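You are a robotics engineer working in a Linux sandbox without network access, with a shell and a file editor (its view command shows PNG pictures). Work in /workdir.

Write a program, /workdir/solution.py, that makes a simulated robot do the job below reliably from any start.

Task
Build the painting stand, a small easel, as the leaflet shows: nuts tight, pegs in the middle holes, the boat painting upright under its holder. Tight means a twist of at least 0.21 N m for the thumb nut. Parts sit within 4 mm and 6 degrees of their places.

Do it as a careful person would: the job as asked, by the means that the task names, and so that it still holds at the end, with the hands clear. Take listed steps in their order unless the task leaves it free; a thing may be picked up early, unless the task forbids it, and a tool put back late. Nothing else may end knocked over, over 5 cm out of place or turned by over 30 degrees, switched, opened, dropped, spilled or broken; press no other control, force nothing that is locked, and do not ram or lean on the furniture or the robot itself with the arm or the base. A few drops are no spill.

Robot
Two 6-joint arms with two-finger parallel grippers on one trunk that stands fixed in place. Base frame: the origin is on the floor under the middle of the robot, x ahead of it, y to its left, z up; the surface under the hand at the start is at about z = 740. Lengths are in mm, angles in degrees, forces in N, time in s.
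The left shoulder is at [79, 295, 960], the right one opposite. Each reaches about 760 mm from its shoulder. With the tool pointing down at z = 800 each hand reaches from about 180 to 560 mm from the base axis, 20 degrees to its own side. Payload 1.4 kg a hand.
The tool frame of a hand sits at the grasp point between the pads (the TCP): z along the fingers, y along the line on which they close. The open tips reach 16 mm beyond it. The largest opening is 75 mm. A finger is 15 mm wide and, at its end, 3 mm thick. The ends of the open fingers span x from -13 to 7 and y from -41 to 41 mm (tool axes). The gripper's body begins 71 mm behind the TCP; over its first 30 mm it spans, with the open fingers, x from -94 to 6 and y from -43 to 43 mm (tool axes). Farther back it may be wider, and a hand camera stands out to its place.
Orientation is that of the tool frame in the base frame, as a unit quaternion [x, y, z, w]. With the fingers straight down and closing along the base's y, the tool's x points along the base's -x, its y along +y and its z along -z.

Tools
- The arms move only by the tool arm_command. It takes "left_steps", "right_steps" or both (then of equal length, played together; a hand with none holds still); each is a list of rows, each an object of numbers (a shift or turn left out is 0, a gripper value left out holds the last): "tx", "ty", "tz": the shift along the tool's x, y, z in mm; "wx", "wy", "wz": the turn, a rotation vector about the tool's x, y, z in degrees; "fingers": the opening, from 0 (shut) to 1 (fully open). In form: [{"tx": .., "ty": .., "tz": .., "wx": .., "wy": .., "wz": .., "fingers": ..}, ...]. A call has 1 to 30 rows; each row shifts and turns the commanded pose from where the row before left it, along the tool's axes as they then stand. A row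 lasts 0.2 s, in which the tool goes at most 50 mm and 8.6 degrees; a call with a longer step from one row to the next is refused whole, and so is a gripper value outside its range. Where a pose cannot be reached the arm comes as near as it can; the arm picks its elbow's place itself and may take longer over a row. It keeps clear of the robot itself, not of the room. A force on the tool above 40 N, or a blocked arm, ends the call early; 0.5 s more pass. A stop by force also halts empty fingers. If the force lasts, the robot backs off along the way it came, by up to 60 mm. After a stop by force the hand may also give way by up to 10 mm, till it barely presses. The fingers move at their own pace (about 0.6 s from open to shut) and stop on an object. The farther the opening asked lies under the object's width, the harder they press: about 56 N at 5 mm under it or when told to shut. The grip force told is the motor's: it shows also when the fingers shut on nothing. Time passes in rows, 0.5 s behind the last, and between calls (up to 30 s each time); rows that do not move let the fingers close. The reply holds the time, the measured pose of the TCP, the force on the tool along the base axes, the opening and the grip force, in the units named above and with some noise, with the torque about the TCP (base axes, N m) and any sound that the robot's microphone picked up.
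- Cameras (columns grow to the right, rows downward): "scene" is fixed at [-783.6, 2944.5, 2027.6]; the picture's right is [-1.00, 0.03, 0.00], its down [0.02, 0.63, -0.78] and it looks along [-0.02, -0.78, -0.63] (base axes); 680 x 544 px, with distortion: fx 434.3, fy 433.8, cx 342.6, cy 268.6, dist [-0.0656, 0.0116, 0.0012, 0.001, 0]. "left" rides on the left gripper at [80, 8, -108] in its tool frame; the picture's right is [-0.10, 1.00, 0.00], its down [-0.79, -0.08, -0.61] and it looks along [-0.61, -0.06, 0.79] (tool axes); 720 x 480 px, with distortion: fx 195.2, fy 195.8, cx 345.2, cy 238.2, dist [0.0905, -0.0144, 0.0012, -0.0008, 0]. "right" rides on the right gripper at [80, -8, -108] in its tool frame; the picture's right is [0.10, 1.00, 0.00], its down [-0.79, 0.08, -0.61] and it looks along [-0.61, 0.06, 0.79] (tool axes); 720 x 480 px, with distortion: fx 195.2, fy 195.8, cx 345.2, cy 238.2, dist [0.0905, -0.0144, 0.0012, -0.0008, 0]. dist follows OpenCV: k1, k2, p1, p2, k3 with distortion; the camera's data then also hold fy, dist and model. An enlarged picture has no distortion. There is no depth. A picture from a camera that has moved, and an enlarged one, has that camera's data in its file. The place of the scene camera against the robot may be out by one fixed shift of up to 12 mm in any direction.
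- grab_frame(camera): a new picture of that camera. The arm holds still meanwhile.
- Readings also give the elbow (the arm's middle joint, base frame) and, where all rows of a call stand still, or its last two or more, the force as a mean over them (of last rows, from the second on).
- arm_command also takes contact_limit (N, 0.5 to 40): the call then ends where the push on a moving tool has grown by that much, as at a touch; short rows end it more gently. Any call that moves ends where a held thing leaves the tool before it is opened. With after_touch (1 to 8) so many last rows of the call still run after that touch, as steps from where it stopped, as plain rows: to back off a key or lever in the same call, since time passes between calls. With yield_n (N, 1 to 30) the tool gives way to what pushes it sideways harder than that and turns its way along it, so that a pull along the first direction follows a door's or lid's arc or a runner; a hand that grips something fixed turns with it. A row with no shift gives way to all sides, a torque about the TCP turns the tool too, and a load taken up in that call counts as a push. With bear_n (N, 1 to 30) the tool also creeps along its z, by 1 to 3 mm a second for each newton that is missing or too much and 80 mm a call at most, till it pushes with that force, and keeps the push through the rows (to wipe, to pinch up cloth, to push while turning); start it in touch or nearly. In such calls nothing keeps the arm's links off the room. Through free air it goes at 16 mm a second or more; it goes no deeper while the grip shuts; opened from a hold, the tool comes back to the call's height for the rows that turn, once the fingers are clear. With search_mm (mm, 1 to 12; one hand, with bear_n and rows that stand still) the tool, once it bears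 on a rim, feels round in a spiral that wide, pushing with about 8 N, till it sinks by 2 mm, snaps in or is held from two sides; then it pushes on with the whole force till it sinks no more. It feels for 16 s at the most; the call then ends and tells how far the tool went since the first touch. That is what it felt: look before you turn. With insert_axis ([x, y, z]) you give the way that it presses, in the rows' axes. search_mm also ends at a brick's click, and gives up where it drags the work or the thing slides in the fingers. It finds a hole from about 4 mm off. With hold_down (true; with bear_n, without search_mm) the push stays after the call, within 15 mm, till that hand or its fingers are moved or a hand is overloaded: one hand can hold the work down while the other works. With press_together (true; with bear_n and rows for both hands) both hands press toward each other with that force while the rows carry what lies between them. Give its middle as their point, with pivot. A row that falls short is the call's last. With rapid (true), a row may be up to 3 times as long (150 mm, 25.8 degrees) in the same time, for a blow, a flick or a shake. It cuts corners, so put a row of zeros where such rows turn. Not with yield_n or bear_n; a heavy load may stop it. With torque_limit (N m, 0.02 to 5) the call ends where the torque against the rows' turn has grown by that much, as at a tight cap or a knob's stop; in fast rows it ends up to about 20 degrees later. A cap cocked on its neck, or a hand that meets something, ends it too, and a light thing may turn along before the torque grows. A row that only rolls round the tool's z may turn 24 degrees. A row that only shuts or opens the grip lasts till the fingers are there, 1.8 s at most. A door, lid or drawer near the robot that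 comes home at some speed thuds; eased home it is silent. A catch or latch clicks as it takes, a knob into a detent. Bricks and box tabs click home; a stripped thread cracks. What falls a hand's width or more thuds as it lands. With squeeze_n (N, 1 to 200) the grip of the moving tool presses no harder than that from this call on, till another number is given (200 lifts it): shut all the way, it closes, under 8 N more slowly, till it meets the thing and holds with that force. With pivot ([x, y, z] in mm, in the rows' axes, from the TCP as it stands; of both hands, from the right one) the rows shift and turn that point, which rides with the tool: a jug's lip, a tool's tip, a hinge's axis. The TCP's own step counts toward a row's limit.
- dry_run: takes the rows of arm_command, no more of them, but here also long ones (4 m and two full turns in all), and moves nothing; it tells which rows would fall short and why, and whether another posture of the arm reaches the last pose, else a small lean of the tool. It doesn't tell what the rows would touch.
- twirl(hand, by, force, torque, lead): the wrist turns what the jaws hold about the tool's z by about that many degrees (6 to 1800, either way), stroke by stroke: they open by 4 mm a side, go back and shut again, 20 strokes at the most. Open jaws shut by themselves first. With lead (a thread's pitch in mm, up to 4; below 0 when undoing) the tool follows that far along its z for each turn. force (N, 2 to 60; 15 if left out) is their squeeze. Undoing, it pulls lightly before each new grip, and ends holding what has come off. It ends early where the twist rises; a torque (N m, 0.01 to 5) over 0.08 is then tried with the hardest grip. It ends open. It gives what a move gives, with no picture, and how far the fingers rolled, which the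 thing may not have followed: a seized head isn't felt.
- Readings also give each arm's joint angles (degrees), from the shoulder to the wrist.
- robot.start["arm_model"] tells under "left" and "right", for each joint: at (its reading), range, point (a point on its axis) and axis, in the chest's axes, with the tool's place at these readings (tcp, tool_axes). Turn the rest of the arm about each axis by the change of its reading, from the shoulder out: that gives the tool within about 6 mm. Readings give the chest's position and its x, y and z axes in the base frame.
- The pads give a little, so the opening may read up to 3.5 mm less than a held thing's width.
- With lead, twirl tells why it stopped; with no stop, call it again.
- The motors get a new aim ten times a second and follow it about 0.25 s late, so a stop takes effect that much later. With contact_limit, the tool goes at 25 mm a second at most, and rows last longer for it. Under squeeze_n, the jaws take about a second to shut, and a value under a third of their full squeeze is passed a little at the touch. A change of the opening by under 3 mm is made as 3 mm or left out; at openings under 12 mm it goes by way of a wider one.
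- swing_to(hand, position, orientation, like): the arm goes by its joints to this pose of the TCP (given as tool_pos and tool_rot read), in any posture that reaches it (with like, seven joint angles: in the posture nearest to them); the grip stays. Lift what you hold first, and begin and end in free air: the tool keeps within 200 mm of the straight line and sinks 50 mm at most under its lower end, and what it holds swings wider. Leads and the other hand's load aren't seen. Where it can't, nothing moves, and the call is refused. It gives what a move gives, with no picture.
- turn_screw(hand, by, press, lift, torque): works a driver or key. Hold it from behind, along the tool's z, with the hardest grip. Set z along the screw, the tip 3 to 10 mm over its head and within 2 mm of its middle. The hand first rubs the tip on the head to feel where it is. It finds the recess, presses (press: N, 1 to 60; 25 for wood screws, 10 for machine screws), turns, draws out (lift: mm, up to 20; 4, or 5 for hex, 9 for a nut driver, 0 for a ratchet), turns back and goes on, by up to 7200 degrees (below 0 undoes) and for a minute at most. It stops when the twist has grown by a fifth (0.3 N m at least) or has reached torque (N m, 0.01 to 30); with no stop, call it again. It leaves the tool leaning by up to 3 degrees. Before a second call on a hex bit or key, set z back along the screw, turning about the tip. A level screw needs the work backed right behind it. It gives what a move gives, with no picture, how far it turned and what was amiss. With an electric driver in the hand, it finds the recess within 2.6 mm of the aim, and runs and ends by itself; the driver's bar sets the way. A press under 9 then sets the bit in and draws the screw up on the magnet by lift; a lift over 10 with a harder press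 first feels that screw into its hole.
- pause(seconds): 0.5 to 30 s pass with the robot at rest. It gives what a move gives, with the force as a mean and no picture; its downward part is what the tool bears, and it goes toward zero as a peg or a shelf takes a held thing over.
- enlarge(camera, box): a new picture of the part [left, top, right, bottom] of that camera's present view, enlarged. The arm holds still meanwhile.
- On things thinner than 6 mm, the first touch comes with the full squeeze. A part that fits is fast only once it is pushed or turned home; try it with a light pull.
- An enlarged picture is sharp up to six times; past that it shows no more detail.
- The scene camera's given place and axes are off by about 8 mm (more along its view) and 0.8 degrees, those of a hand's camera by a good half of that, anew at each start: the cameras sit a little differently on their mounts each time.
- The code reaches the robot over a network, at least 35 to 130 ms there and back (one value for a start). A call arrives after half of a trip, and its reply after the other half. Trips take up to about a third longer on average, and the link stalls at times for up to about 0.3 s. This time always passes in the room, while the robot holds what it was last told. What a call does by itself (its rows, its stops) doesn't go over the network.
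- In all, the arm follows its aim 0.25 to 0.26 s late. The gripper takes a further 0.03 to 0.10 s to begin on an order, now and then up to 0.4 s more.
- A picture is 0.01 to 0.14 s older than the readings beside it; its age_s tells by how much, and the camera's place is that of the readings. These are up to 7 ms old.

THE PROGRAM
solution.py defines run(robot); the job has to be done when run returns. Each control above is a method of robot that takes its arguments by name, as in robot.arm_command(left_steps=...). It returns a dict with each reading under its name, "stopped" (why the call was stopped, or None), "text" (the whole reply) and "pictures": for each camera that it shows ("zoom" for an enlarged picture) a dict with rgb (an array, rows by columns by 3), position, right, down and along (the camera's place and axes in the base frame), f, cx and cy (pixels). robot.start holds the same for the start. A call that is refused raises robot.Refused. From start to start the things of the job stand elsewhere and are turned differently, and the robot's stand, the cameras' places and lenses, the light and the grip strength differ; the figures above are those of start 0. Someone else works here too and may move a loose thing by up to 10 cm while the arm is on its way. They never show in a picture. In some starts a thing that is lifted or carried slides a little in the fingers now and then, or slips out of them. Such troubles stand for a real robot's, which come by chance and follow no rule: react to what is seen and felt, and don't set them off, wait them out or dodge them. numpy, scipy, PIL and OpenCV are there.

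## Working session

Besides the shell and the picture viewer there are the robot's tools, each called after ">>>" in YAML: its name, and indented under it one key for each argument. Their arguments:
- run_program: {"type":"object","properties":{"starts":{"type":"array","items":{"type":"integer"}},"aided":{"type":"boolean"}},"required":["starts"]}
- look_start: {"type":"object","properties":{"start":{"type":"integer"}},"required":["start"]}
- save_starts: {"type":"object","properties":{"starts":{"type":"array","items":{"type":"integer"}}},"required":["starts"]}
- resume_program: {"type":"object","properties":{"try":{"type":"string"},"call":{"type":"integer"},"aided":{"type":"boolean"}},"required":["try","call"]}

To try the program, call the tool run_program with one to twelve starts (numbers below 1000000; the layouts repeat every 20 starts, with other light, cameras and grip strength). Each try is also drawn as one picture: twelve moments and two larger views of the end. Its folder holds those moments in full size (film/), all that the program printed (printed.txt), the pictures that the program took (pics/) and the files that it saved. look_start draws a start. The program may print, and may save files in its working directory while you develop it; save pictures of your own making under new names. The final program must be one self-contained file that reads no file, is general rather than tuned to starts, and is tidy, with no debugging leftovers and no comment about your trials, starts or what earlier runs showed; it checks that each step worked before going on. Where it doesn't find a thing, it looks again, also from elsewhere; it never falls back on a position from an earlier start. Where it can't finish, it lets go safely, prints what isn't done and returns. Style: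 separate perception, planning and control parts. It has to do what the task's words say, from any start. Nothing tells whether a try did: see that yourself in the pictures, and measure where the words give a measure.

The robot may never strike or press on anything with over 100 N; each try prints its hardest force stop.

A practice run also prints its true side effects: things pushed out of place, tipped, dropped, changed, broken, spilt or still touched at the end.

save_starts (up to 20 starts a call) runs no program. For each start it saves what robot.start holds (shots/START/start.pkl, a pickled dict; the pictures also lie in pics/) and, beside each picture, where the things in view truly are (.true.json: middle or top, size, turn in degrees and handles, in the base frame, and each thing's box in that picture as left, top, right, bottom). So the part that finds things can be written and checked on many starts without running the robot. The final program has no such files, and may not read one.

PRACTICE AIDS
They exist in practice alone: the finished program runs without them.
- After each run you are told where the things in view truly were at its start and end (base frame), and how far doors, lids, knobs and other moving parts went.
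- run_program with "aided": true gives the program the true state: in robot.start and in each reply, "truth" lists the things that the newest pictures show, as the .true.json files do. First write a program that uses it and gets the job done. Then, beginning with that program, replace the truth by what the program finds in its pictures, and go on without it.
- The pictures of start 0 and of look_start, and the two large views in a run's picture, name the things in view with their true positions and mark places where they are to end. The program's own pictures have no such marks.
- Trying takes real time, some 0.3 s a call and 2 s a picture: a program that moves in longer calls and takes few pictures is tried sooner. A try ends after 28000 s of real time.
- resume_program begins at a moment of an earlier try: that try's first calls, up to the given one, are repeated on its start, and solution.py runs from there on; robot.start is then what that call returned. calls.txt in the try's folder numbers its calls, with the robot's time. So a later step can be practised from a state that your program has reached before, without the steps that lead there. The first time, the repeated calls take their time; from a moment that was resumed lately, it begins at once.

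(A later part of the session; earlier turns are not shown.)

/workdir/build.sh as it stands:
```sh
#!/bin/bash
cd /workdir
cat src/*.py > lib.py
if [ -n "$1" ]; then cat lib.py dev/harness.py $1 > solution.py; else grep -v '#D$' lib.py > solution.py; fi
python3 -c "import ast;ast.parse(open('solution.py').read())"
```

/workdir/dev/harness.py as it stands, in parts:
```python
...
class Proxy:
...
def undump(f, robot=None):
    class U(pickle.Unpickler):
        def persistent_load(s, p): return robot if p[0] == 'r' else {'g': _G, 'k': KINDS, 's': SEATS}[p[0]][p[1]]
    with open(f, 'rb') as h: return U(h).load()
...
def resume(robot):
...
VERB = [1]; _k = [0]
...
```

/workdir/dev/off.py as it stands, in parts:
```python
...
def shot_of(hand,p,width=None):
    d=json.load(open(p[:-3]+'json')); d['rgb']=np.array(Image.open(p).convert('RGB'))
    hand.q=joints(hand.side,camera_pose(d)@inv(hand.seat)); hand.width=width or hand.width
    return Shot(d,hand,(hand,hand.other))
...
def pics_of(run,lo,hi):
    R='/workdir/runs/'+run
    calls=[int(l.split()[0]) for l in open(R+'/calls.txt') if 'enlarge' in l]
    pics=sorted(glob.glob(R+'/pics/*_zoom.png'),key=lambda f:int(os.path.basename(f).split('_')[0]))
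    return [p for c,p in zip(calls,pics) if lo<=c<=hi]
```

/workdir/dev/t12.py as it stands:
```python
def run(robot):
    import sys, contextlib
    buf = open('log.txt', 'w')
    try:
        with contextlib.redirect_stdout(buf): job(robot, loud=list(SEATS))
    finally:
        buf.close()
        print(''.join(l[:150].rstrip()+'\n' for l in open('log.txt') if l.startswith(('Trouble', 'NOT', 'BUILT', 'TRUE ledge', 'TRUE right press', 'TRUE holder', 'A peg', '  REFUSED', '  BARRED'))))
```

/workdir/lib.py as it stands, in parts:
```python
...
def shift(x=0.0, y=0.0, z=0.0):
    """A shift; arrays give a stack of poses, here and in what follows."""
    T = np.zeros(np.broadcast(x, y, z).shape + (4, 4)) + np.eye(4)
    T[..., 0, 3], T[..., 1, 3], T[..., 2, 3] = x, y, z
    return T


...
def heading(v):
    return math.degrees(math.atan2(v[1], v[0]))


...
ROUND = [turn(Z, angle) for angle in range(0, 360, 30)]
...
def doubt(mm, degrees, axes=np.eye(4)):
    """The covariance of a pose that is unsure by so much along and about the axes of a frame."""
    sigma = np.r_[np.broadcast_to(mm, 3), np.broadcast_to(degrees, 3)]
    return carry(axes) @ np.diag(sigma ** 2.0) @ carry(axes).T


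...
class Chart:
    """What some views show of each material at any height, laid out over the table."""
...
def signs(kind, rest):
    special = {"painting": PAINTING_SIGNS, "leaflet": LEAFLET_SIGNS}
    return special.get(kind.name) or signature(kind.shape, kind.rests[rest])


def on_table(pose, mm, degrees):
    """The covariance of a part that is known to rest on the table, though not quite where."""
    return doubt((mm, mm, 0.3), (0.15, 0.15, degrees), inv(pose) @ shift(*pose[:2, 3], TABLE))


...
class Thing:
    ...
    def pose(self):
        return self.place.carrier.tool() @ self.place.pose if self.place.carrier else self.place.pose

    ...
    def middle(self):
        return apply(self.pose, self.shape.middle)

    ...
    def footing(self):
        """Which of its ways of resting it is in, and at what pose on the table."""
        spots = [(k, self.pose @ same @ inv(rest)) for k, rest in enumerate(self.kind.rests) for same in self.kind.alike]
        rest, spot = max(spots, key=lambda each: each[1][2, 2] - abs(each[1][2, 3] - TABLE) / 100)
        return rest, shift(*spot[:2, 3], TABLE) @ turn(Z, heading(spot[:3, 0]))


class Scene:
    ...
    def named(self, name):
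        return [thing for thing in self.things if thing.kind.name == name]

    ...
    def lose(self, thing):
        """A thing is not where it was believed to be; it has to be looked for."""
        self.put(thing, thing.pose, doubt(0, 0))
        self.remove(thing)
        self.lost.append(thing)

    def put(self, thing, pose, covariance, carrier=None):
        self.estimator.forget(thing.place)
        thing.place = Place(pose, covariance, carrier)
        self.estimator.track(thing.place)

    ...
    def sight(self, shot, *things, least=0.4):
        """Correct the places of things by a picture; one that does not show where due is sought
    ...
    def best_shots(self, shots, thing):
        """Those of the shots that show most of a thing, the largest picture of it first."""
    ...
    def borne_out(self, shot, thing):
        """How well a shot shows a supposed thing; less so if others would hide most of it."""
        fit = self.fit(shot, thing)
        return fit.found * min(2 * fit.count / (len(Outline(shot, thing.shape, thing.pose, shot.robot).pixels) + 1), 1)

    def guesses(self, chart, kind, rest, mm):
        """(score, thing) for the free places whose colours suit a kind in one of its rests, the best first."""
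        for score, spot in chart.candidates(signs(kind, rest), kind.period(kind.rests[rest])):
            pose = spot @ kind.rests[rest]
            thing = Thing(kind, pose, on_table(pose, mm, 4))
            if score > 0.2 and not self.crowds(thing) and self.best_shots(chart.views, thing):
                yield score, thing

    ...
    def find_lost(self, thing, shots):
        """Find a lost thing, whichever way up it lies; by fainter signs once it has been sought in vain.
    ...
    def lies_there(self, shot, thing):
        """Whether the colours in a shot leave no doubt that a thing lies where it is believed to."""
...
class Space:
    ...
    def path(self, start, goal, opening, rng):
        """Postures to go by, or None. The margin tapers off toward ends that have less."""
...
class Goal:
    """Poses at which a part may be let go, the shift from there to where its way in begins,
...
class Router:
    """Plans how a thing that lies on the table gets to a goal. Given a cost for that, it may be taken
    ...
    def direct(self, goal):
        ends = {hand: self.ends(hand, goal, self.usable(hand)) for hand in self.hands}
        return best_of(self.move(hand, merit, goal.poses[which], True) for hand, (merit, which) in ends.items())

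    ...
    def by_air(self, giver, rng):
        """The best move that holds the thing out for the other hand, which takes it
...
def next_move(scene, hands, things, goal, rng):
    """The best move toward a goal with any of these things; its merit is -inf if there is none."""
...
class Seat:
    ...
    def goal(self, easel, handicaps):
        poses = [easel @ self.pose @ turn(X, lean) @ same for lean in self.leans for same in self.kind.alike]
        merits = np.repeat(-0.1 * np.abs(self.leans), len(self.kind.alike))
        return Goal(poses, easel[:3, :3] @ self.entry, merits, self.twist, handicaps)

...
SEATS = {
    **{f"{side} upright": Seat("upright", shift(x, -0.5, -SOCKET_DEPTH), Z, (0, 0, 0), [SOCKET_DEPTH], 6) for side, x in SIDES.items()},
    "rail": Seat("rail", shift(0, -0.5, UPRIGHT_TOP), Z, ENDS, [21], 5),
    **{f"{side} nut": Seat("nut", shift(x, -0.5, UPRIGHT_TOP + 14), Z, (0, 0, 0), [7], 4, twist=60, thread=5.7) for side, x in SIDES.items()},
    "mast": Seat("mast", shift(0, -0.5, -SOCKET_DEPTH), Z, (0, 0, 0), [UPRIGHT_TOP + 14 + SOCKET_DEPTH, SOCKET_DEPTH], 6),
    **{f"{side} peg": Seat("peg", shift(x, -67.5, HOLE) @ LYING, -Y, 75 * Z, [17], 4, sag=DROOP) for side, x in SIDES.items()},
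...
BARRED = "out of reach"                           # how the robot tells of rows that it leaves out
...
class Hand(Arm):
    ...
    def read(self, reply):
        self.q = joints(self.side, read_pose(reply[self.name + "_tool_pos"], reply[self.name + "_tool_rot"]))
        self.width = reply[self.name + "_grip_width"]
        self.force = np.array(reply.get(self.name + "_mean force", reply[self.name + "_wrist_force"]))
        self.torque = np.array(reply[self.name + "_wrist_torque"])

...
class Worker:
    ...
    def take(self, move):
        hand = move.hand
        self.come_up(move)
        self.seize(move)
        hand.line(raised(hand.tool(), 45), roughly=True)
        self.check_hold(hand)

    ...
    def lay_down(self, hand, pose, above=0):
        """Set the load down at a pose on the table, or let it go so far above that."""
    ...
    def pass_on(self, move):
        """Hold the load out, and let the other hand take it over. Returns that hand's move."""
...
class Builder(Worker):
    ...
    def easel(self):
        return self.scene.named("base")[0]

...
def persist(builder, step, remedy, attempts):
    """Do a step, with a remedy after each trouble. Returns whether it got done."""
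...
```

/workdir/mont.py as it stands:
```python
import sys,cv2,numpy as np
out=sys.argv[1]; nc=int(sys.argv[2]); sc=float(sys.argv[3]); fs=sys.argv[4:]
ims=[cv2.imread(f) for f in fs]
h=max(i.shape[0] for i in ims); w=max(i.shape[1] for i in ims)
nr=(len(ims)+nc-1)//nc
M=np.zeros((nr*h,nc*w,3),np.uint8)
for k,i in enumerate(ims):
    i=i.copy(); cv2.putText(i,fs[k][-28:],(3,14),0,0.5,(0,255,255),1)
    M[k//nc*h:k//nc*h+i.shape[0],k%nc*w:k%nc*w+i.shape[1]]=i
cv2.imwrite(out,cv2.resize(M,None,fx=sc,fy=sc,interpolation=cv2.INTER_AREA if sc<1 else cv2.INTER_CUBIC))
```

```bash
cd /workdir && sed -n 1,30p runs/071_start144/log.txt | cut -c1-160; python3 mont.py v/a.png 3 0.6 runs/071_start144/s4.jpg runs/071_start144/s6.jpg runs/071_start144/s7.jpg runs/071_start144/s8.jpg runs/071_start144/s10.jpg runs/071_start144/s12.jpg
```

```text
resume 066_start144/cp_687.4_376.6.pkl 0
[above 8 2.8585655667366408 [ 397.5 -333.9  762. ]
[438] take nut right m=2.9 last=True at [ 396. -296.  759.] z=[ 4.  6. -7.] w=28.0 skew=0
  s1 r nut 0.78/102 [-0.6  2.6 -1.3  0.8 -0.5  3.3] x5 
  s2 r nut* 0.62/83 [-0.1 -0.1  1.   2.7 -1.4  0. ] x1 
  boss 23 -4
  width 26.6
  s3 r nut* 0.79/91 [-0.3  1.2 -0.9 -2.8  2.1 -0.1] x6 
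  boss 37 4
  s4 r nut 0.16/98 [ -7.6   1.6 -12.4   1.1   2.3   0.1] nut 0.28/97 [ -2.6   0.8 -21.9   6.2  -4.2  -2.8] x-1 NO
Trouble the nut is not where it was
  s5 l base 0.60/896 [-1.4 -0.5  0.9 -0.   0.   0.3] x1 
[468] search nut[ 394. -340.  754.]
  s6 r nut 0.53/48 [-2.5  3.5 -0.3  0.8 -0.2  0.6] x2 
  s7 r nut 0.51/41 [ 2.7  2.5  4.1  0.3 -0.4  0. ] x8 
[476] take nut right m=5.8 last=True at [ 406. -330.  762.] z=[ 1.  4. -9.] w=28.0 skew=0
  s8 r nut 0.07/103 [-0.9  0.1 -0.3  0.1 -0.1  0.8] nut 0.08/107 [-0.9 -0.  -1.1 12.  -1.2  0.5] x-1 NO
Trouble: the nut is not where it was
  s9 l base 0.60/876 [ 0.3 -0.   0.2  0.   0.1 -0.1] x0 
[487] search nut[ 407. -324.  747.]
  s10 r nut 0.60/75 [-3.5  3.5  0.9  1.2 -0.9 -1.5] x9 
  s11 r nut 0.65/43 [ 1.8  1.7 -0.2 -0.  -0.2 -0.2] x3 
[495] take nut right m=5.8 last=True at [ 455. -406.  762.] z=[ 1. -4. -9.] w=28.0 skew=0
  s12 r nut 0.82/103 [ 1.5  0.4 -0.5 -1.  -0.5  0.1] x3 
  s13 r nut* 0.91/90 [ 1.  -2.2 -0.7 -0.8 -0.3 -0.1] x1 
  boss 50 25
  width 26.6
  s14 r nut* 0.91/89 [ 0.  -0.1 -0.1  0.2  0.2 -0.1] x0 
  boss 50 25
  s15 r base 0.50/599 [ 2.6  0.3  0.2  0.3 -0.4  0.2] nut* 0.88/89 [-0.1  0.3  0.3 -0.1 -0.1 -0.1] x2 
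```

View /workdir/v/a.png

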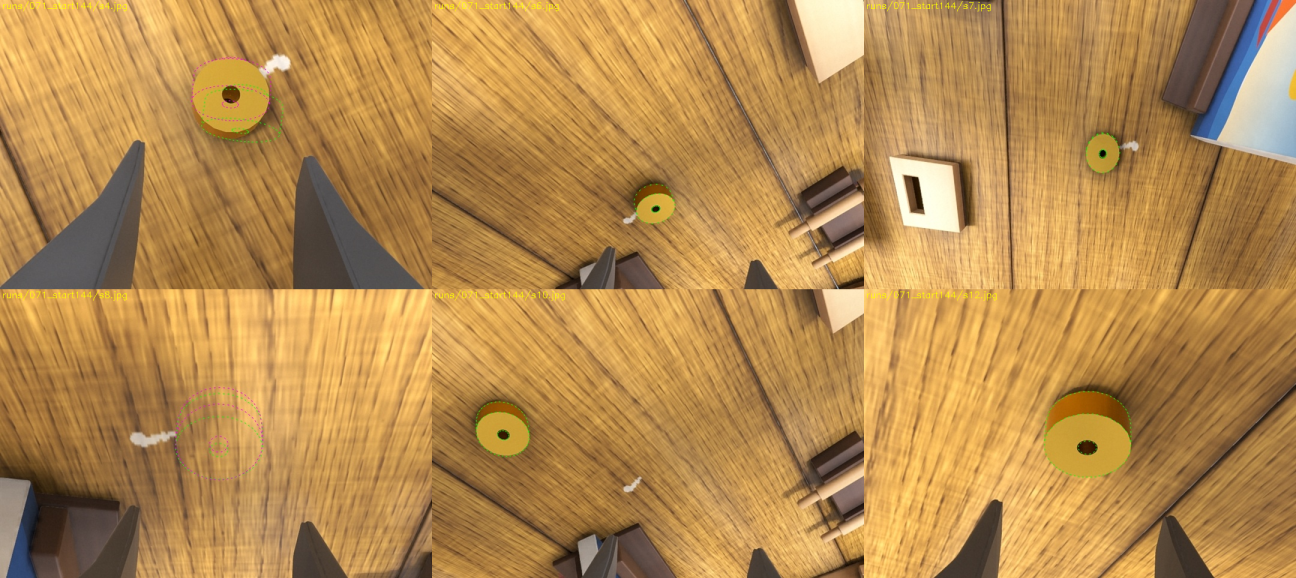

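```bash
cd /workdir && cat > dev/t18.py <<'E'
def run(robot):
    import contextlib
    with open('log.txt', 'w') as buf, contextlib.redirect_stdout(buf):
        R = Proxy(robot)
        w, R.n, name = undump('/workdir/runs/066_start144/cp_687.4_376.6.pkl', R)
        for h in w.hands: h.read(R.start); h.aim = h.q; h.slipped = False; h.bound = ()
        nut, = w.scene.named('nut')
        w.scene.put(nut, shift(-15, -80) @ nut.pose, doubt(0, 0)); w.scene.lose(nut)
        print('OK' if persist(w, functools.partial(w.fit, SEATS['right nut']), w.recover, 6) else 'NOT DONE')
    print(''.join(l[:150].rstrip()+'\n' for l in open('log.txt') if l.startswith(('Trouble', 'NOT', 'OK', '  REFUSED', '  BARRED', '  boss', '   twists', '   strokes', 'result nut', '[')) ))
E
./build.sh dev/t18.py
```

```text
(no output)
```

>>> resume_program:
  try: "066_start144"
  call: 660

```text
start 144: the program ran to its end; ended at 1455 s after 218 calls; force stops 0; side effects: none; picture: runs/072_start144/film.png
truly, at the start (base frame, mm): easel base middle [406.0, 44.0, 775.0], turned 99.0 degrees; easel upright middle [278.0, 350.0, 749.0], turned 1.0 degrees; ledge peg middle [298.0, -162.0, 758.0], turned -87.0 degrees; easel upright middle [323.0, 343.0, 749.0], turned 2.0 degrees; ledge peg middle [301.0, -222.0, 758.0], turned -87.0 degrees; easel mast middle [203.0, 387.0, 746.0], turned 3.0 degrees; cross rail middle [375.0, 340.0, 747.0], turned -92.0 degrees; canvas ledge middle [460.0, 343.0, 755.0], turned -93.0 degrees; canvas holder middle [256.0, -371.0, 751.0], turned 89.0 degrees; boat painting middle [498.0, -240.0, 836.0], turned -101.0 degrees; thumb nut middle [218.0, 152.0, 747.0], turned -11.0 degrees; thumb nut middle [401.0, -287.0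, 747.0], turned -65.0 degrees; peg rest middle [295.0, -192.0, 749.0], turned -87.0 degrees; slotted rest middle [498.0, -240.0, 755.0], turned -101.0 degrees; leaflet middle [690.0, 332.0, 873.0], turned -81.0 degrees
truly, at the end (base frame, mm): easel base middle [341.0, 47.0, 775.0], turned -105.0 degrees; easel upright middle [316.0, -50.0, 871.0], turned 75.0 degrees; ledge peg middle [298.0, -162.0, 758.0], turned -87.0 degrees; easel upright middle [366.0, 143.0, 871.0], turned 75.0 degrees; ledge peg middle [302.0, -222.0, 758.0], turned -87.0 degrees; easel mast middle [203.0, 387.0, 746.0], turned 3.0 degrees; cross rail middle [354.0, 43.0, 962.0], turned -105.0 degrees; canvas ledge middle [460.0, 343.0, 755.0], turned -93.0 degrees; canvas holder middle [256.0, -371.0, 751.0], turned 89.0 degrees; boat painting middle [516.0, -221.0, 836.0], turned -79.0 degrees; thumb nut middle [380.0, 140.0, 976.0], turned 54.0 degrees; thumb nut middle [330.0, -53.0, 976.0], turned -75.0 degrees; peg rest middle [295.0, -192.0, 749.0], turned -87.0 degrees; slotted rest middle [519.0, -235.0, 755.0], turned -79.0 degrees; leaflet middle [690.0, 332.0, 873.0], turned -81.0 degrees
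[447] search nut[ 386. -368.  747.]
[463] take nut right m=5.8 last=True at [ 434. -130.  762.] z=[ 3.  3. -9.] w=28.0 skew=0
  boss 49 25
  boss 51 27
  boss 51 28
   twists 0.12 [4, 10, 8, 13, 16, 17, 16, 16, 11, 11, 11, 6]
   twists 0.12 [6, 18, 21, 18, 27, 37, 27]
   twists 0.12 [25, 39, 41]
   strokes 15 16 19 right
result nut [-0.8  1.5 -1.6] [-0.4 -1.   0.1]
OK
```

```bash
cd /workdir && cat > dev/t18.py <<'E'
def run(robot):
    import contextlib
    global stops_for
    with open('log.txt', 'w') as buf, contextlib.redirect_stdout(buf):
        R, w, name = resume(robot)
        nut, = w.scene.named('nut')
        old = stops_for
        stops_for = lambda scene, thing: [(p, m) for p, m in old(scene, thing, thing.kind.rests[2]) if p[1, 3] > 200]
        move = Router(w.scene, w.hands, nut).by_air(w.hands[1], w.rng)
        stops_for = old
        print('[air', move.merit, move.then and move.then.pose[:3].ravel())
        if np.isfinite(move.merit):
            w.take(move); move = w.pass_on(move)
            try: w.lay_down(move.hand, move.pose)
            except Trouble as t: print('Trouble', t)
            if nut in w.scene.things: w.scene.lose(nut)
            print('OK' if persist(w, functools.partial(w.fit, SEATS['right nut']), w.recover, 6) else 'NOT DONE')
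    print(''.join(l[:150].rstrip()+'\n' for l in open('log.txt') if l.startswith(('Trouble', 'NOT', 'OK', '  REFUSED', '  BARRED', '  boss', '   twists', '   strokes', 'result nut', '[')) ))
E
./build.sh dev/t18.py
```

```text
(no output)
```

>>> resume_program:
  try: "066_start144"
  call: 438

```text
start 144: the program ran to its end; ended at 687 s after 0 calls; force stops 0; side effects: none; picture: runs/073_start144/film.png
truly, at the start (base frame, mm): easel base middle [406.0, 44.0, 775.0], turned 99.0 degrees; easel upright middle [278.0, 350.0, 749.0], turned 1.0 degrees; ledge peg middle [298.0, -162.0, 758.0], turned -87.0 degrees; easel upright middle [323.0, 343.0, 749.0], turned 2.0 degrees; ledge peg middle [301.0, -222.0, 758.0], turned -87.0 degrees; easel mast middle [203.0, 387.0, 746.0], turned 3.0 degrees; cross rail middle [375.0, 340.0, 747.0], turned -92.0 degrees; canvas ledge middle [460.0, 343.0, 755.0], turned -93.0 degrees; canvas holder middle [256.0, -371.0, 751.0], turned 89.0 degrees; boat painting middle [498.0, -240.0, 836.0], turned -101.0 degrees; thumb nut middle [218.0, 152.0, 747.0], turned -11.0 degrees; thumb nut middle [401.0, -287.0, 747.0], turned -65.0 degrees; peg rest middle [295.0, -192.0, 749.0], turned -87.0 degrees; slotted rest middle [498.0, -240.0, 755.0], turned -101.0 degrees; leaflet middle [690.0, 332.0, 873.0], turned -81.0 degrees
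truly, at the end (base frame, mm): easel base middle [343.0, 49.0, 775.0], turned -104.0 degrees; easel upright middle [319.0, -48.0, 871.0], turned 76.0 degrees; ledge peg middle [298.0, -162.0, 758.0], turned -87.0 degrees; easel upright middle [366.0, 146.0, 871.0], turned 75.0 degrees; ledge peg middle [301.0, -222.0, 758.0], turned -87.0 degrees; easel mast middle [203.0, 387.0, 746.0], turned 3.0 degrees; cross rail middle [355.0, 46.0, 962.0], turned -104.0 degrees; canvas ledge middle [460.0, 343.0, 755.0], turned -93.0 degrees; canvas holder middle [256.0, -371.0, 751.0], turned 89.0 degrees; boat painting middle [498.0, -240.0, 836.0], turned -101.0 degrees; thumb nut middle [381.0, 143.0, 976.0], turned 54.0 degrees; thumb nut middle [401.0, -287.0, 747.0], turned -65.0 degrees; peg rest middle [295.0, -192.0, 749.0], turned -87.0 degrees; slotted rest middle [498.0, -240.0, 755.0], turned -101.0 degrees; leaflet middle [690.0, 332.0, 873.0], turned -81.0 degrees
[air -inf [  0.9   0.   -0.5 325.5  -0.5   0.   -0.9 306.1   0.    1.    0.  754. ]
```

```bash
cd /workdir && cat > dev/t18.py <<'E'
def run(robot):
    import contextlib
    with open('log.txt', 'w') as buf, contextlib.redirect_stdout(buf):
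        R, w, name = resume(robot)
        nut, = w.scene.named('nut')
        r = Router(w.scene, w.hands, nut)
        stops = [pose for pose, _ in stops_for(w.scene, nut, nut.kind.rests[2]) if pose[1, 3] < -300][:10]
        for above in (2, 5, 8, 12, 16, 22):
            move = r.direct(Goal([shift(z=above) @ pose @ same for pose in stops for same in ROUND]))
            if np.isfinite(move.merit): break
        print('[above', above, move.merit, move.pose[:3, 3])
        if np.isfinite(move.merit):
            w.take(move)
            try: w.lay_down(move.hand, shift(z=-above - 2) @ move.pose, 0)
            except Trouble as t: print('Trouble', t)
            if nut in w.scene.things: w.scene.lose(nut)
            print('OK' if persist(w, functools.partial(w.fit, SEATS['right nut']), w.recover, 6) else 'NOT DONE')
    print(''.join(l[:150].rstrip()+'\n' for l in open('log.txt') if l.startswith(('Trouble', 'NOT', 'OK', '  REFUSED', '  BARRED', '  boss', '   twists', '   strokes', 'result nut', '[')) ))
E
./build.sh dev/t18.py
```

```text
(no output)
```

>>> resume_program:
  try: "066_start144"
  call: 438

```text
start 144: the program ran to its end; ended at 1121 s after 247 calls; force stops 0; side effects: none; picture: runs/074_start144/film.png
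truly, at the start (base frame, mm): easel base middle [406.0, 44.0, 775.0], turned 99.0 degrees; easel upright middle [278.0, 350.0, 749.0], turned 1.0 degrees; ledge peg middle [298.0, -162.0, 758.0], turned -87.0 degrees; easel upright middle [323.0, 343.0, 749.0], turned 2.0 degrees; ledge peg middle [301.0, -222.0, 758.0], turned -87.0 degrees; easel mast middle [203.0, 387.0, 746.0], turned 3.0 degrees; cross rail middle [375.0, 340.0, 747.0], turned -92.0 degrees; canvas ledge middle [460.0, 343.0, 755.0], turned -93.0 degrees; canvas holder middle [256.0, -371.0, 751.0], turned 89.0 degrees; boat painting middle [498.0, -240.0, 836.0], turned -101.0 degrees; thumb nut middle [218.0, 152.0, 747.0], turned -11.0 degrees; thumb nut middle [401.0, -287.0, 747.0], turned -65.0 degrees; peg rest middle [295.0, -192.0, 749.0], turned -87.0 degrees; slotted rest middle [498.0, -240.0, 755.0], turned -101.0 degrees; leaflet middle [690.0, 332.0, 873.0], turned -81.0 degrees
truly, at the end (base frame, mm): easel base middle [342.0, 47.0, 775.0], turned -104.0 degrees; easel upright middle [317.0, -49.0, 871.0], turned 75.0 degrees; ledge peg middle [298.0, -162.0, 758.0], turned -87.0 degrees; easel upright middle [366.0, 144.0, 871.0], turned 75.0 degrees; ledge peg middle [301.0, -222.0, 758.0], turned -87.0 degrees; easel mast middle [203.0, 387.0, 746.0], turned 3.0 degrees; cross rail middle [355.0, 44.0, 962.0], turned -104.0 degrees; canvas ledge middle [460.0, 343.0, 755.0], turned -93.0 degrees; canvas holder middle [256.0, -371.0, 751.0], turned 89.0 degrees; boat painting middle [498.0, -240.0, 836.0], turned -101.0 degrees; thumb nut middle [381.0, 141.0, 976.0], turned 54.0 degrees; thumb nut middle [331.0, -53.0, 976.0], turned 49.0 degrees; peg rest middle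 [295.0, -192.0, 749.0], turned -87.0 degrees; slotted rest middle [498.0, -240.0, 755.0], turned -101.0 degrees
[above 8 2.8585655667366408 [ 397.5 -333.9  762. ]
[438] take nut right m=2.9 last=True at [ 396. -296.  759.] z=[ 4.  6. -7.] w=28.0 skew=0
  boss 12 1
  boss 36 4
Trouble the nut is not where it was
[469] search nut[ 394. -340.  752.]
[477] take nut right m=5.8 last=True at [ 405. -330.  762.] z=[ 1.  4. -9.] w=28.0 skew=0
Trouble: the nut is not where it was
[488] search nut[ 406. -325.  747.]
[496] take nut right m=5.9 last=True at [ 454. -416.  762.] z=[ 2.  3. -9.] w=28.0 skew=0
  boss 52 28
  boss 53 28
  boss 53 29
   twists 0.12 [4, 5, 9, 11, 8, 16, 18, 22, 15, 8, 9, 11]
   twists 0.12 [4, 17, 23, 27, 27, 34]
   twists 0.12 [31, 36, 43]
   strokes 15 16 19 right
result nut [-0.3  1.6 -1.7] [ 0.  -0.9  0.2]
OK
```

```bash
cd /workdir && ./build.sh dev/t12.py && cd dev && cat off.py | head -40; cat > q1.py <<'E'
exec(open('off.py').read())
w = undump('/workdir/runs/066_start144/cp_687.4_376.6.pkl')[0]
nut, = w.scene.named('nut')
w.scene.lose(nut)
pics = pics_of('066_start144', 660, 690)
print(len(pics))
for lo in (660,):
    shots = [shot_of(w.hands[1], p, 43) for p in pics[:2]]
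    print(w.scene.find_lost(nut, shots), nut.middle, nut.pose[:3,2].round(2), nut.footing()[0])
    m = next_move(w.scene, w.hands, [nut], SEATS['right nut'].goal(w.easel.pose, {}), w.rng)
    print(m.merit, m.last, m.width, m.hand and (nut.pose @ m.pick)[:3,2], m.hand and (m.pose@m.tool)[:3,2])
    p = pics_of('066_start144', 719, 724)[0]
    s = shot_of(w.hands[1], p, 43)
    print(w.scene.sight(s, nut), w.scene.lies_there(s, nut))
E
OMP_NUM_THREADS=1 python3 q1.py
```

```text
import sys; sys.path.insert(0,'/workdir')
exec(open('/workdir/lib.py').read()+open('/workdir/dev/harness.py').read())
def ld(f):
    import pickle
    class U(pickle.Unpickler):
        def persistent_load(s,p): return None if p[0]=='r' else {'g':globals(),'k':KINDS,'s':SEATS}[p[0]][p[1]]
        def find_class(s,m,n): return globals()[n] if m in('solution','__main__','program') else super().find_class(m,n)
    return U(open(glob.glob('/workdir/runs/'+f)[0],'rb')).load()
import json,re
from PIL import Image
def shot_of(hand,p,width=None):
    d=json.load(open(p[:-3]+'json')); d['rgb']=np.array(Image.open(p).convert('RGB'))
    hand.q=joints(hand.side,camera_pose(d)@inv(hand.seat)); hand.width=width or hand.width
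    return Shot(d,hand,(hand,hand.other))
def cp_of(run,name):
    for f in glob.glob(f'/workdir/runs/{run}/cp_*'):
        w,n,nm=undump(f)
        if nm==name:
            for t in w.scene.things: t.__dict__.setdefault('unmoved',False); t.__dict__.setdefault('missed',[]); t.__dict__.setdefault('sought',0)
            return w
def pics_of(run,lo,hi):
    R='/workdir/runs/'+run
    calls=[int(l.split()[0]) for l in open(R+'/calls.txt') if 'enlarge' in l]
    pics=sorted(glob.glob(R+'/pics/*_zoom.png'),key=lambda f:int(os.path.basename(f).split('_')[0]))
    return [p for c,p in zip(calls,pics) if lo<=c<=hi]
9
False [ 400.7 -288.   747. ] [-0.  0.  1.] 0
5.8062854653259635 True 28.0 [ 0.4 -0.1 -0.9] [ 0.3  0.1 -1. ]
  s1 r nut 0.08/30 [ 0.2 -0.1 -0.6  0.  -0.1 -0. ] x-1 NO
False True
```

```bash
cd /workdir/dev && cat > q1.py <<'E'
exec(open('off.py').read())
w = undump('/workdir/runs/066_start144/cp_687.4_376.6.pkl')[0]
nut, = w.scene.named('nut')
w.scene.lose(nut)
pics = pics_of('066_start144', 660, 718)
print([os.path.basename(p) for p in pics])
shots=[]
for p in pics:
    d=json.load(open(p[:-3]+'json'))
    hand = w.hands[int(np.linalg.norm(np.array(d['position'])[1]) >= 0 and d['position'][1] < 0)]
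    print(np.round(d['position']), end=' ')
    shots.append(shot_of(hand, p, 43))
    if len(shots) > 1:
        ch = Chart(shots)
        for rest in range(3):
            print(rest, [(round(s,2), t.middle[:2].round().tolist(), round(np.mean([w.scene.borne_out(x,t) for x in w.scene.best_shots(shots,t)[:2]]),2)) for s,t in itertools.islice(w.scene.guesses(ch, nut.kind, rest, 3),3)])
    if len(shots) > 3: break
print(signs(nut.kind,2))
E
OMP_NUM_THREADS=1 python3 q1.py; cd ..; python3 - <<'E'
import sys,os
os.chdir('/workdir/dev'); exec(open('off.py').read())
ps=pics_of('066_start144', 660, 718)[:4]
os.chdir('/workdir'); os.system('python3 mont.py v/a.png 2 0.8 '+' '.join(ps))
E
```

```text
['712_zoom.png', '718_zoom.png', '722_zoom.png', '726_zoom.png', '729_zoom.png', '732_zoom.png', '735_zoom.png', '738_zoom.png', '742_zoom.png', '748_zoom.png', '751_zoom.png', '754_zoom.png', '757_zoom.png', '760_zoom.png', '763_zoom.png', '766_zoom.png', '769_zoom.png', '772_zoom.png']
[ 192.  214. 1132.] [ 390. -436. 1059.] 0 [(0.9, [393.0, -390.0], np.float64(0.32)), (0.65, [621.0, 51.0], np.float64(0.0)), (0.53, [639.0, 48.0], np.float64(0.0))]
1 [(0.78, [390.0, -387.0], np.float64(0.28)), (0.59, [621.0, 51.0], np.float64(0.0)), (0.45, [645.0, 45.0], np.float64(0.0))]
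2 [(0.9, [390.0, -390.0], np.float64(0.46)), (0.89, [390.0, -387.0], np.float64(0.34)), (0.86, [609.0, 60.0], np.float64(0.0))]
[ 346. -164.  976.] 0 [(0.89, [393.0, -390.0], np.float64(0.24)), (0.65, [621.0, 51.0], np.float64(0.0)), (0.53, [639.0, 48.0], np.float64(0.0))]
1 [(0.76, [390.0, -387.0], np.float64(0.23)), (0.59, [621.0, 51.0], np.float64(0.0)), (0.45, [645.0, 45.0], np.float64(0.0))]
2 [(0.86, [609.0, 60.0], np.float64(0.0)), (0.86, [606.0, 57.0], np.float64(0.0)), (0.85, [606.0, 57.0], np.float64(0.0))]
[ 465. -461. 1064.] 0 [(0.86, [393.0, -393.0], np.float64(0.26)), (0.65, [621.0, 51.0], np.float64(0.0)), (0.53, [639.0, 48.0], np.float64(0.0))]
1 [(0.79, [390.0, -390.0], np.float64(0.23)), (0.59, [621.0, 51.0], np.float64(0.0)), (0.45, [645.0, 45.0], np.float64(0.0))]
2 [(0.87, [390.0, -387.0], np.float64(0.24)), (0.86, [609.0, 60.0], np.float64(0.0)), (0.86, [606.0, 57.0], np.float64(0.0))]
[('brass', np.float64(15.0), array([[-22.,  -4.],
       [-20.,   4.]]), False), ('brass', np.float64(25.0), array([[-10.,  -4.],
       [ 10.,  -0.]]), True), ('brass', np.float64(25.0), array([[ -8., -14.],
       [  8., -12.]]), False), ('brass', np.float64(15.0), array([[-8., 12.],
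       [ 8., 14.]]), False), ('brass', np.float64(20.0), array([[-6., 12.],
       [ 6., 14.]]), False), ('brass', np.float64(30.0), array([[ -2., -14.],
       [  2., -12.]]), False), ('brass', np.float64(30.0), array([[-2., -4.],
       [ 2., -0.]]), True), ('brass', np.float64(15.0), array([[20., -4.],
       [22.,  4.]]), False)]
```

View /workdir/v/a.png

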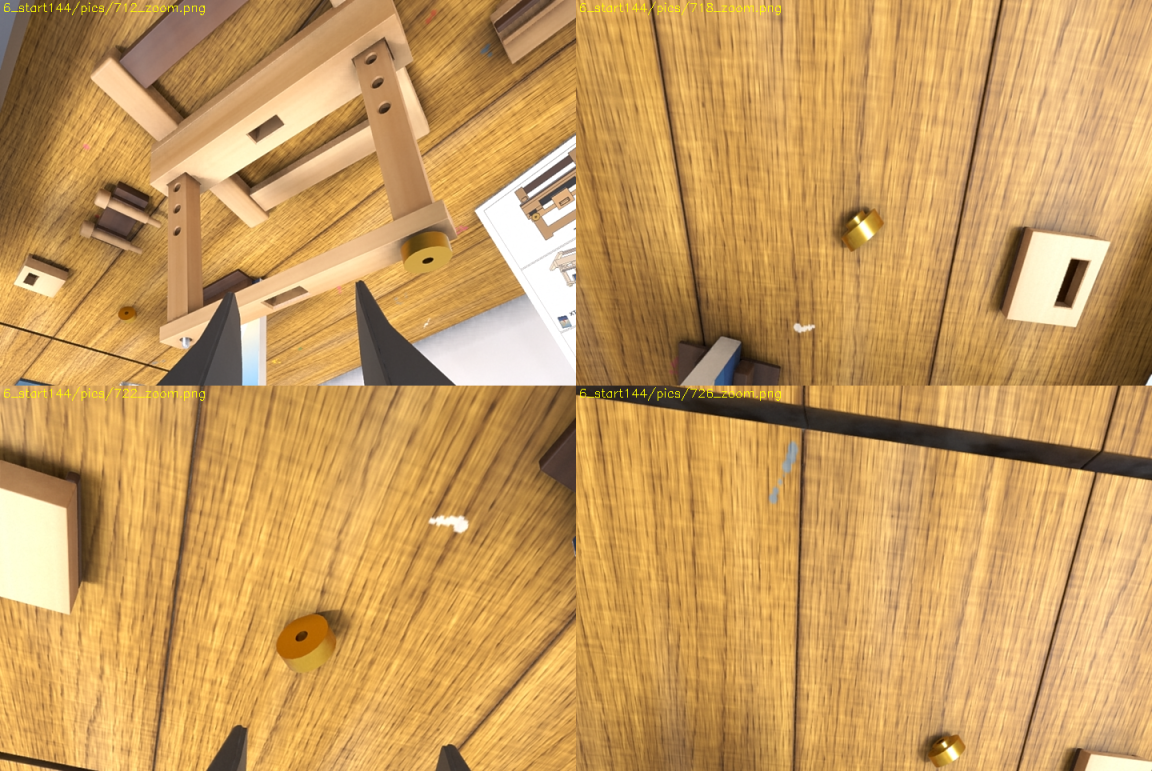

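```bash
cd /workdir/dev && cat > q1.py <<'E'
exec(open('off.py').read())
VERB[0]=0
w = undump('/workdir/runs/066_start144/cp_687.4_376.6.pkl')[0]
nut, = w.scene.named('nut')
w.scene.lose(nut)
import time
for lo,hi in ((662,718),(732,789),(803,859)):
  pics = [p for p in pics_of('066_start144', lo, hi) if json.load(open(p[:-3]+'json'))['position'][1] < 0][:2]
  shots=[shot_of(w.hands[1], p, 43) for p in pics]
  ch = Chart(shots)
  for deg in (4, 15):
    for rest in range(3):
        out=[]
        for s,t in itertools.islice(w.scene.guesses(ch, nut.kind, rest, 3),8 if rest==2 else 1):
            t.place = Thing(t.kind,t.pose,on_table(t.pose,3,deg)).place
            out.append((round(s,2), t.middle[:2].round().astype(int).tolist(), round(heading(t.pose[:3,2])), [float(round(w.scene.borne_out(x,t),2)) for x in w.scene.best_shots(shots,t)[:2]]))
        print(deg, rest, out)
E
OMP_NUM_THREADS=1 python3 q1.py
```

```text
4 0 [(0.89, [393, -390], 0, [0.25, 0.23])]
4 1 [(0.77, [390, -387], 15, [0.21, 0.25])]
4 2 [(0.85, [390, -387], -75, [0.22, 0.25]), (0.83, [390, -390], 135, [0.62, 0.45]), (0.72, [387, -387], 45, [0.24, 0.17]), (0.72, [390, -387], 90, [0.29, 0.24]), (0.64, [390, -381], 0, [0.19, 0.16]), (0.63, [390, -384], -135, [0.19, 0.27]), (0.63, [393, -381], 180, [0.19, 0.13]), (0.39, [381, -366], -60, [0.19, 0.12])]
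15 0 [(0.89, [393, -390], 0, [0.25, 0.25])]
15 1 [(0.77, [390, -387], 15, [0.23, 0.26])]
15 2 [(0.85, [390, -387], -75, [0.22, 0.28]), (0.83, [390, -390], 135, [0.61, 0.45]), (0.72, [387, -387], 45, [0.24, 0.17]), (0.72, [390, -387], 90, [0.63, 0.28]), (0.64, [390, -381], 0, [0.21, 0.17]), (0.63, [390, -384], -135, [0.3, 0.27]), (0.63, [393, -381], 180, [0.19, 0.2]), (0.39, [381, -366], -60, [0.2, 0.12])]
4 0 [(0.83, [393, -390], 0, [0.23, 0.19])]
4 1 [(0.76, [390, -387], 15, [0.18, 0.2])]
4 2 [(0.86, [390, -387], -45, [0.49, 0.43]), (0.84, [390, -390], 135, [0.63, 0.49]), (0.75, [390, -384], -90, [0.21, 0.17]), (0.73, [387, -387], 45, [0.23, 0.18]), (0.72, [390, -387], 90, [0.25, 0.21]), (0.63, [390, -384], -135, [0.22, 0.24]), (0.63, [390, -381], 0, [0.2, 0.19]), (0.62, [393, -381], 180, [0.22, 0.22])]
15 0 [(0.83, [393, -390], 0, [0.25, 0.21])]
15 1 [(0.76, [390, -387], 15, [0.2, 0.19])]
15 2 [(0.86, [390, -387], -45, [0.48, 0.43]), (0.84, [390, -390], 135, [0.63, 0.49]), (0.75, [390, -384], -90, [0.22, 0.23]), (0.73, [387, -387], 45, [0.21, 0.17]), (0.72, [390, -387], 90, [0.27, 0.22]), (0.63, [390, -384], -135, [0.2, 0.24]), (0.63, [390, -381], 0, [0.18, 0.16]), (0.62, [393, -381], 180, [0.21, 0.25])]
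4 0 [(0.88, [393, -390], 0, [0.25, 0.2])]
4 1 [(0.77, [390, -387], 15, [0.17, 0.21])]
4 2 [(0.86, [390, -387], -45, [0.49, 0.41]), (0.82, [390, -390], 135, [0.64, 0.5]), (0.75, [390, -384], -90, [0.21, 0.19]), (0.73, [387, -387], 45, [0.25, 0.18]), (0.72, [390, -387], 90, [0.22, 0.22]), (0.63, [390, -381], 0, [0.19, 0.21]), (0.63, [393, -381], 180, [0.2, 0.21]), (0.63, [390, -384], -135, [0.23, 0.22])]
15 0 [(0.88, [393, -390], 0, [0.26, 0.21])]
15 1 [(0.77, [390, -387], 15, [0.15, 0.21])]
15 2 [(0.86, [390, -387], -45, [0.49, 0.41]), (0.82, [390, -390], 135, [0.64, 0.5]), (0.75, [390, -384], -90, [0.2, 0.15]), (0.73, [387, -387], 45, [0.24, 0.16]), (0.72, [390, -387], 90, [0.26, 0.19]), (0.63, [390, -381], 0, [0.2, 0.2]), (0.63, [393, -381], 180, [0.22, 0.21]), (0.63, [390, -384], -135, [0.24, 0.25])]
```

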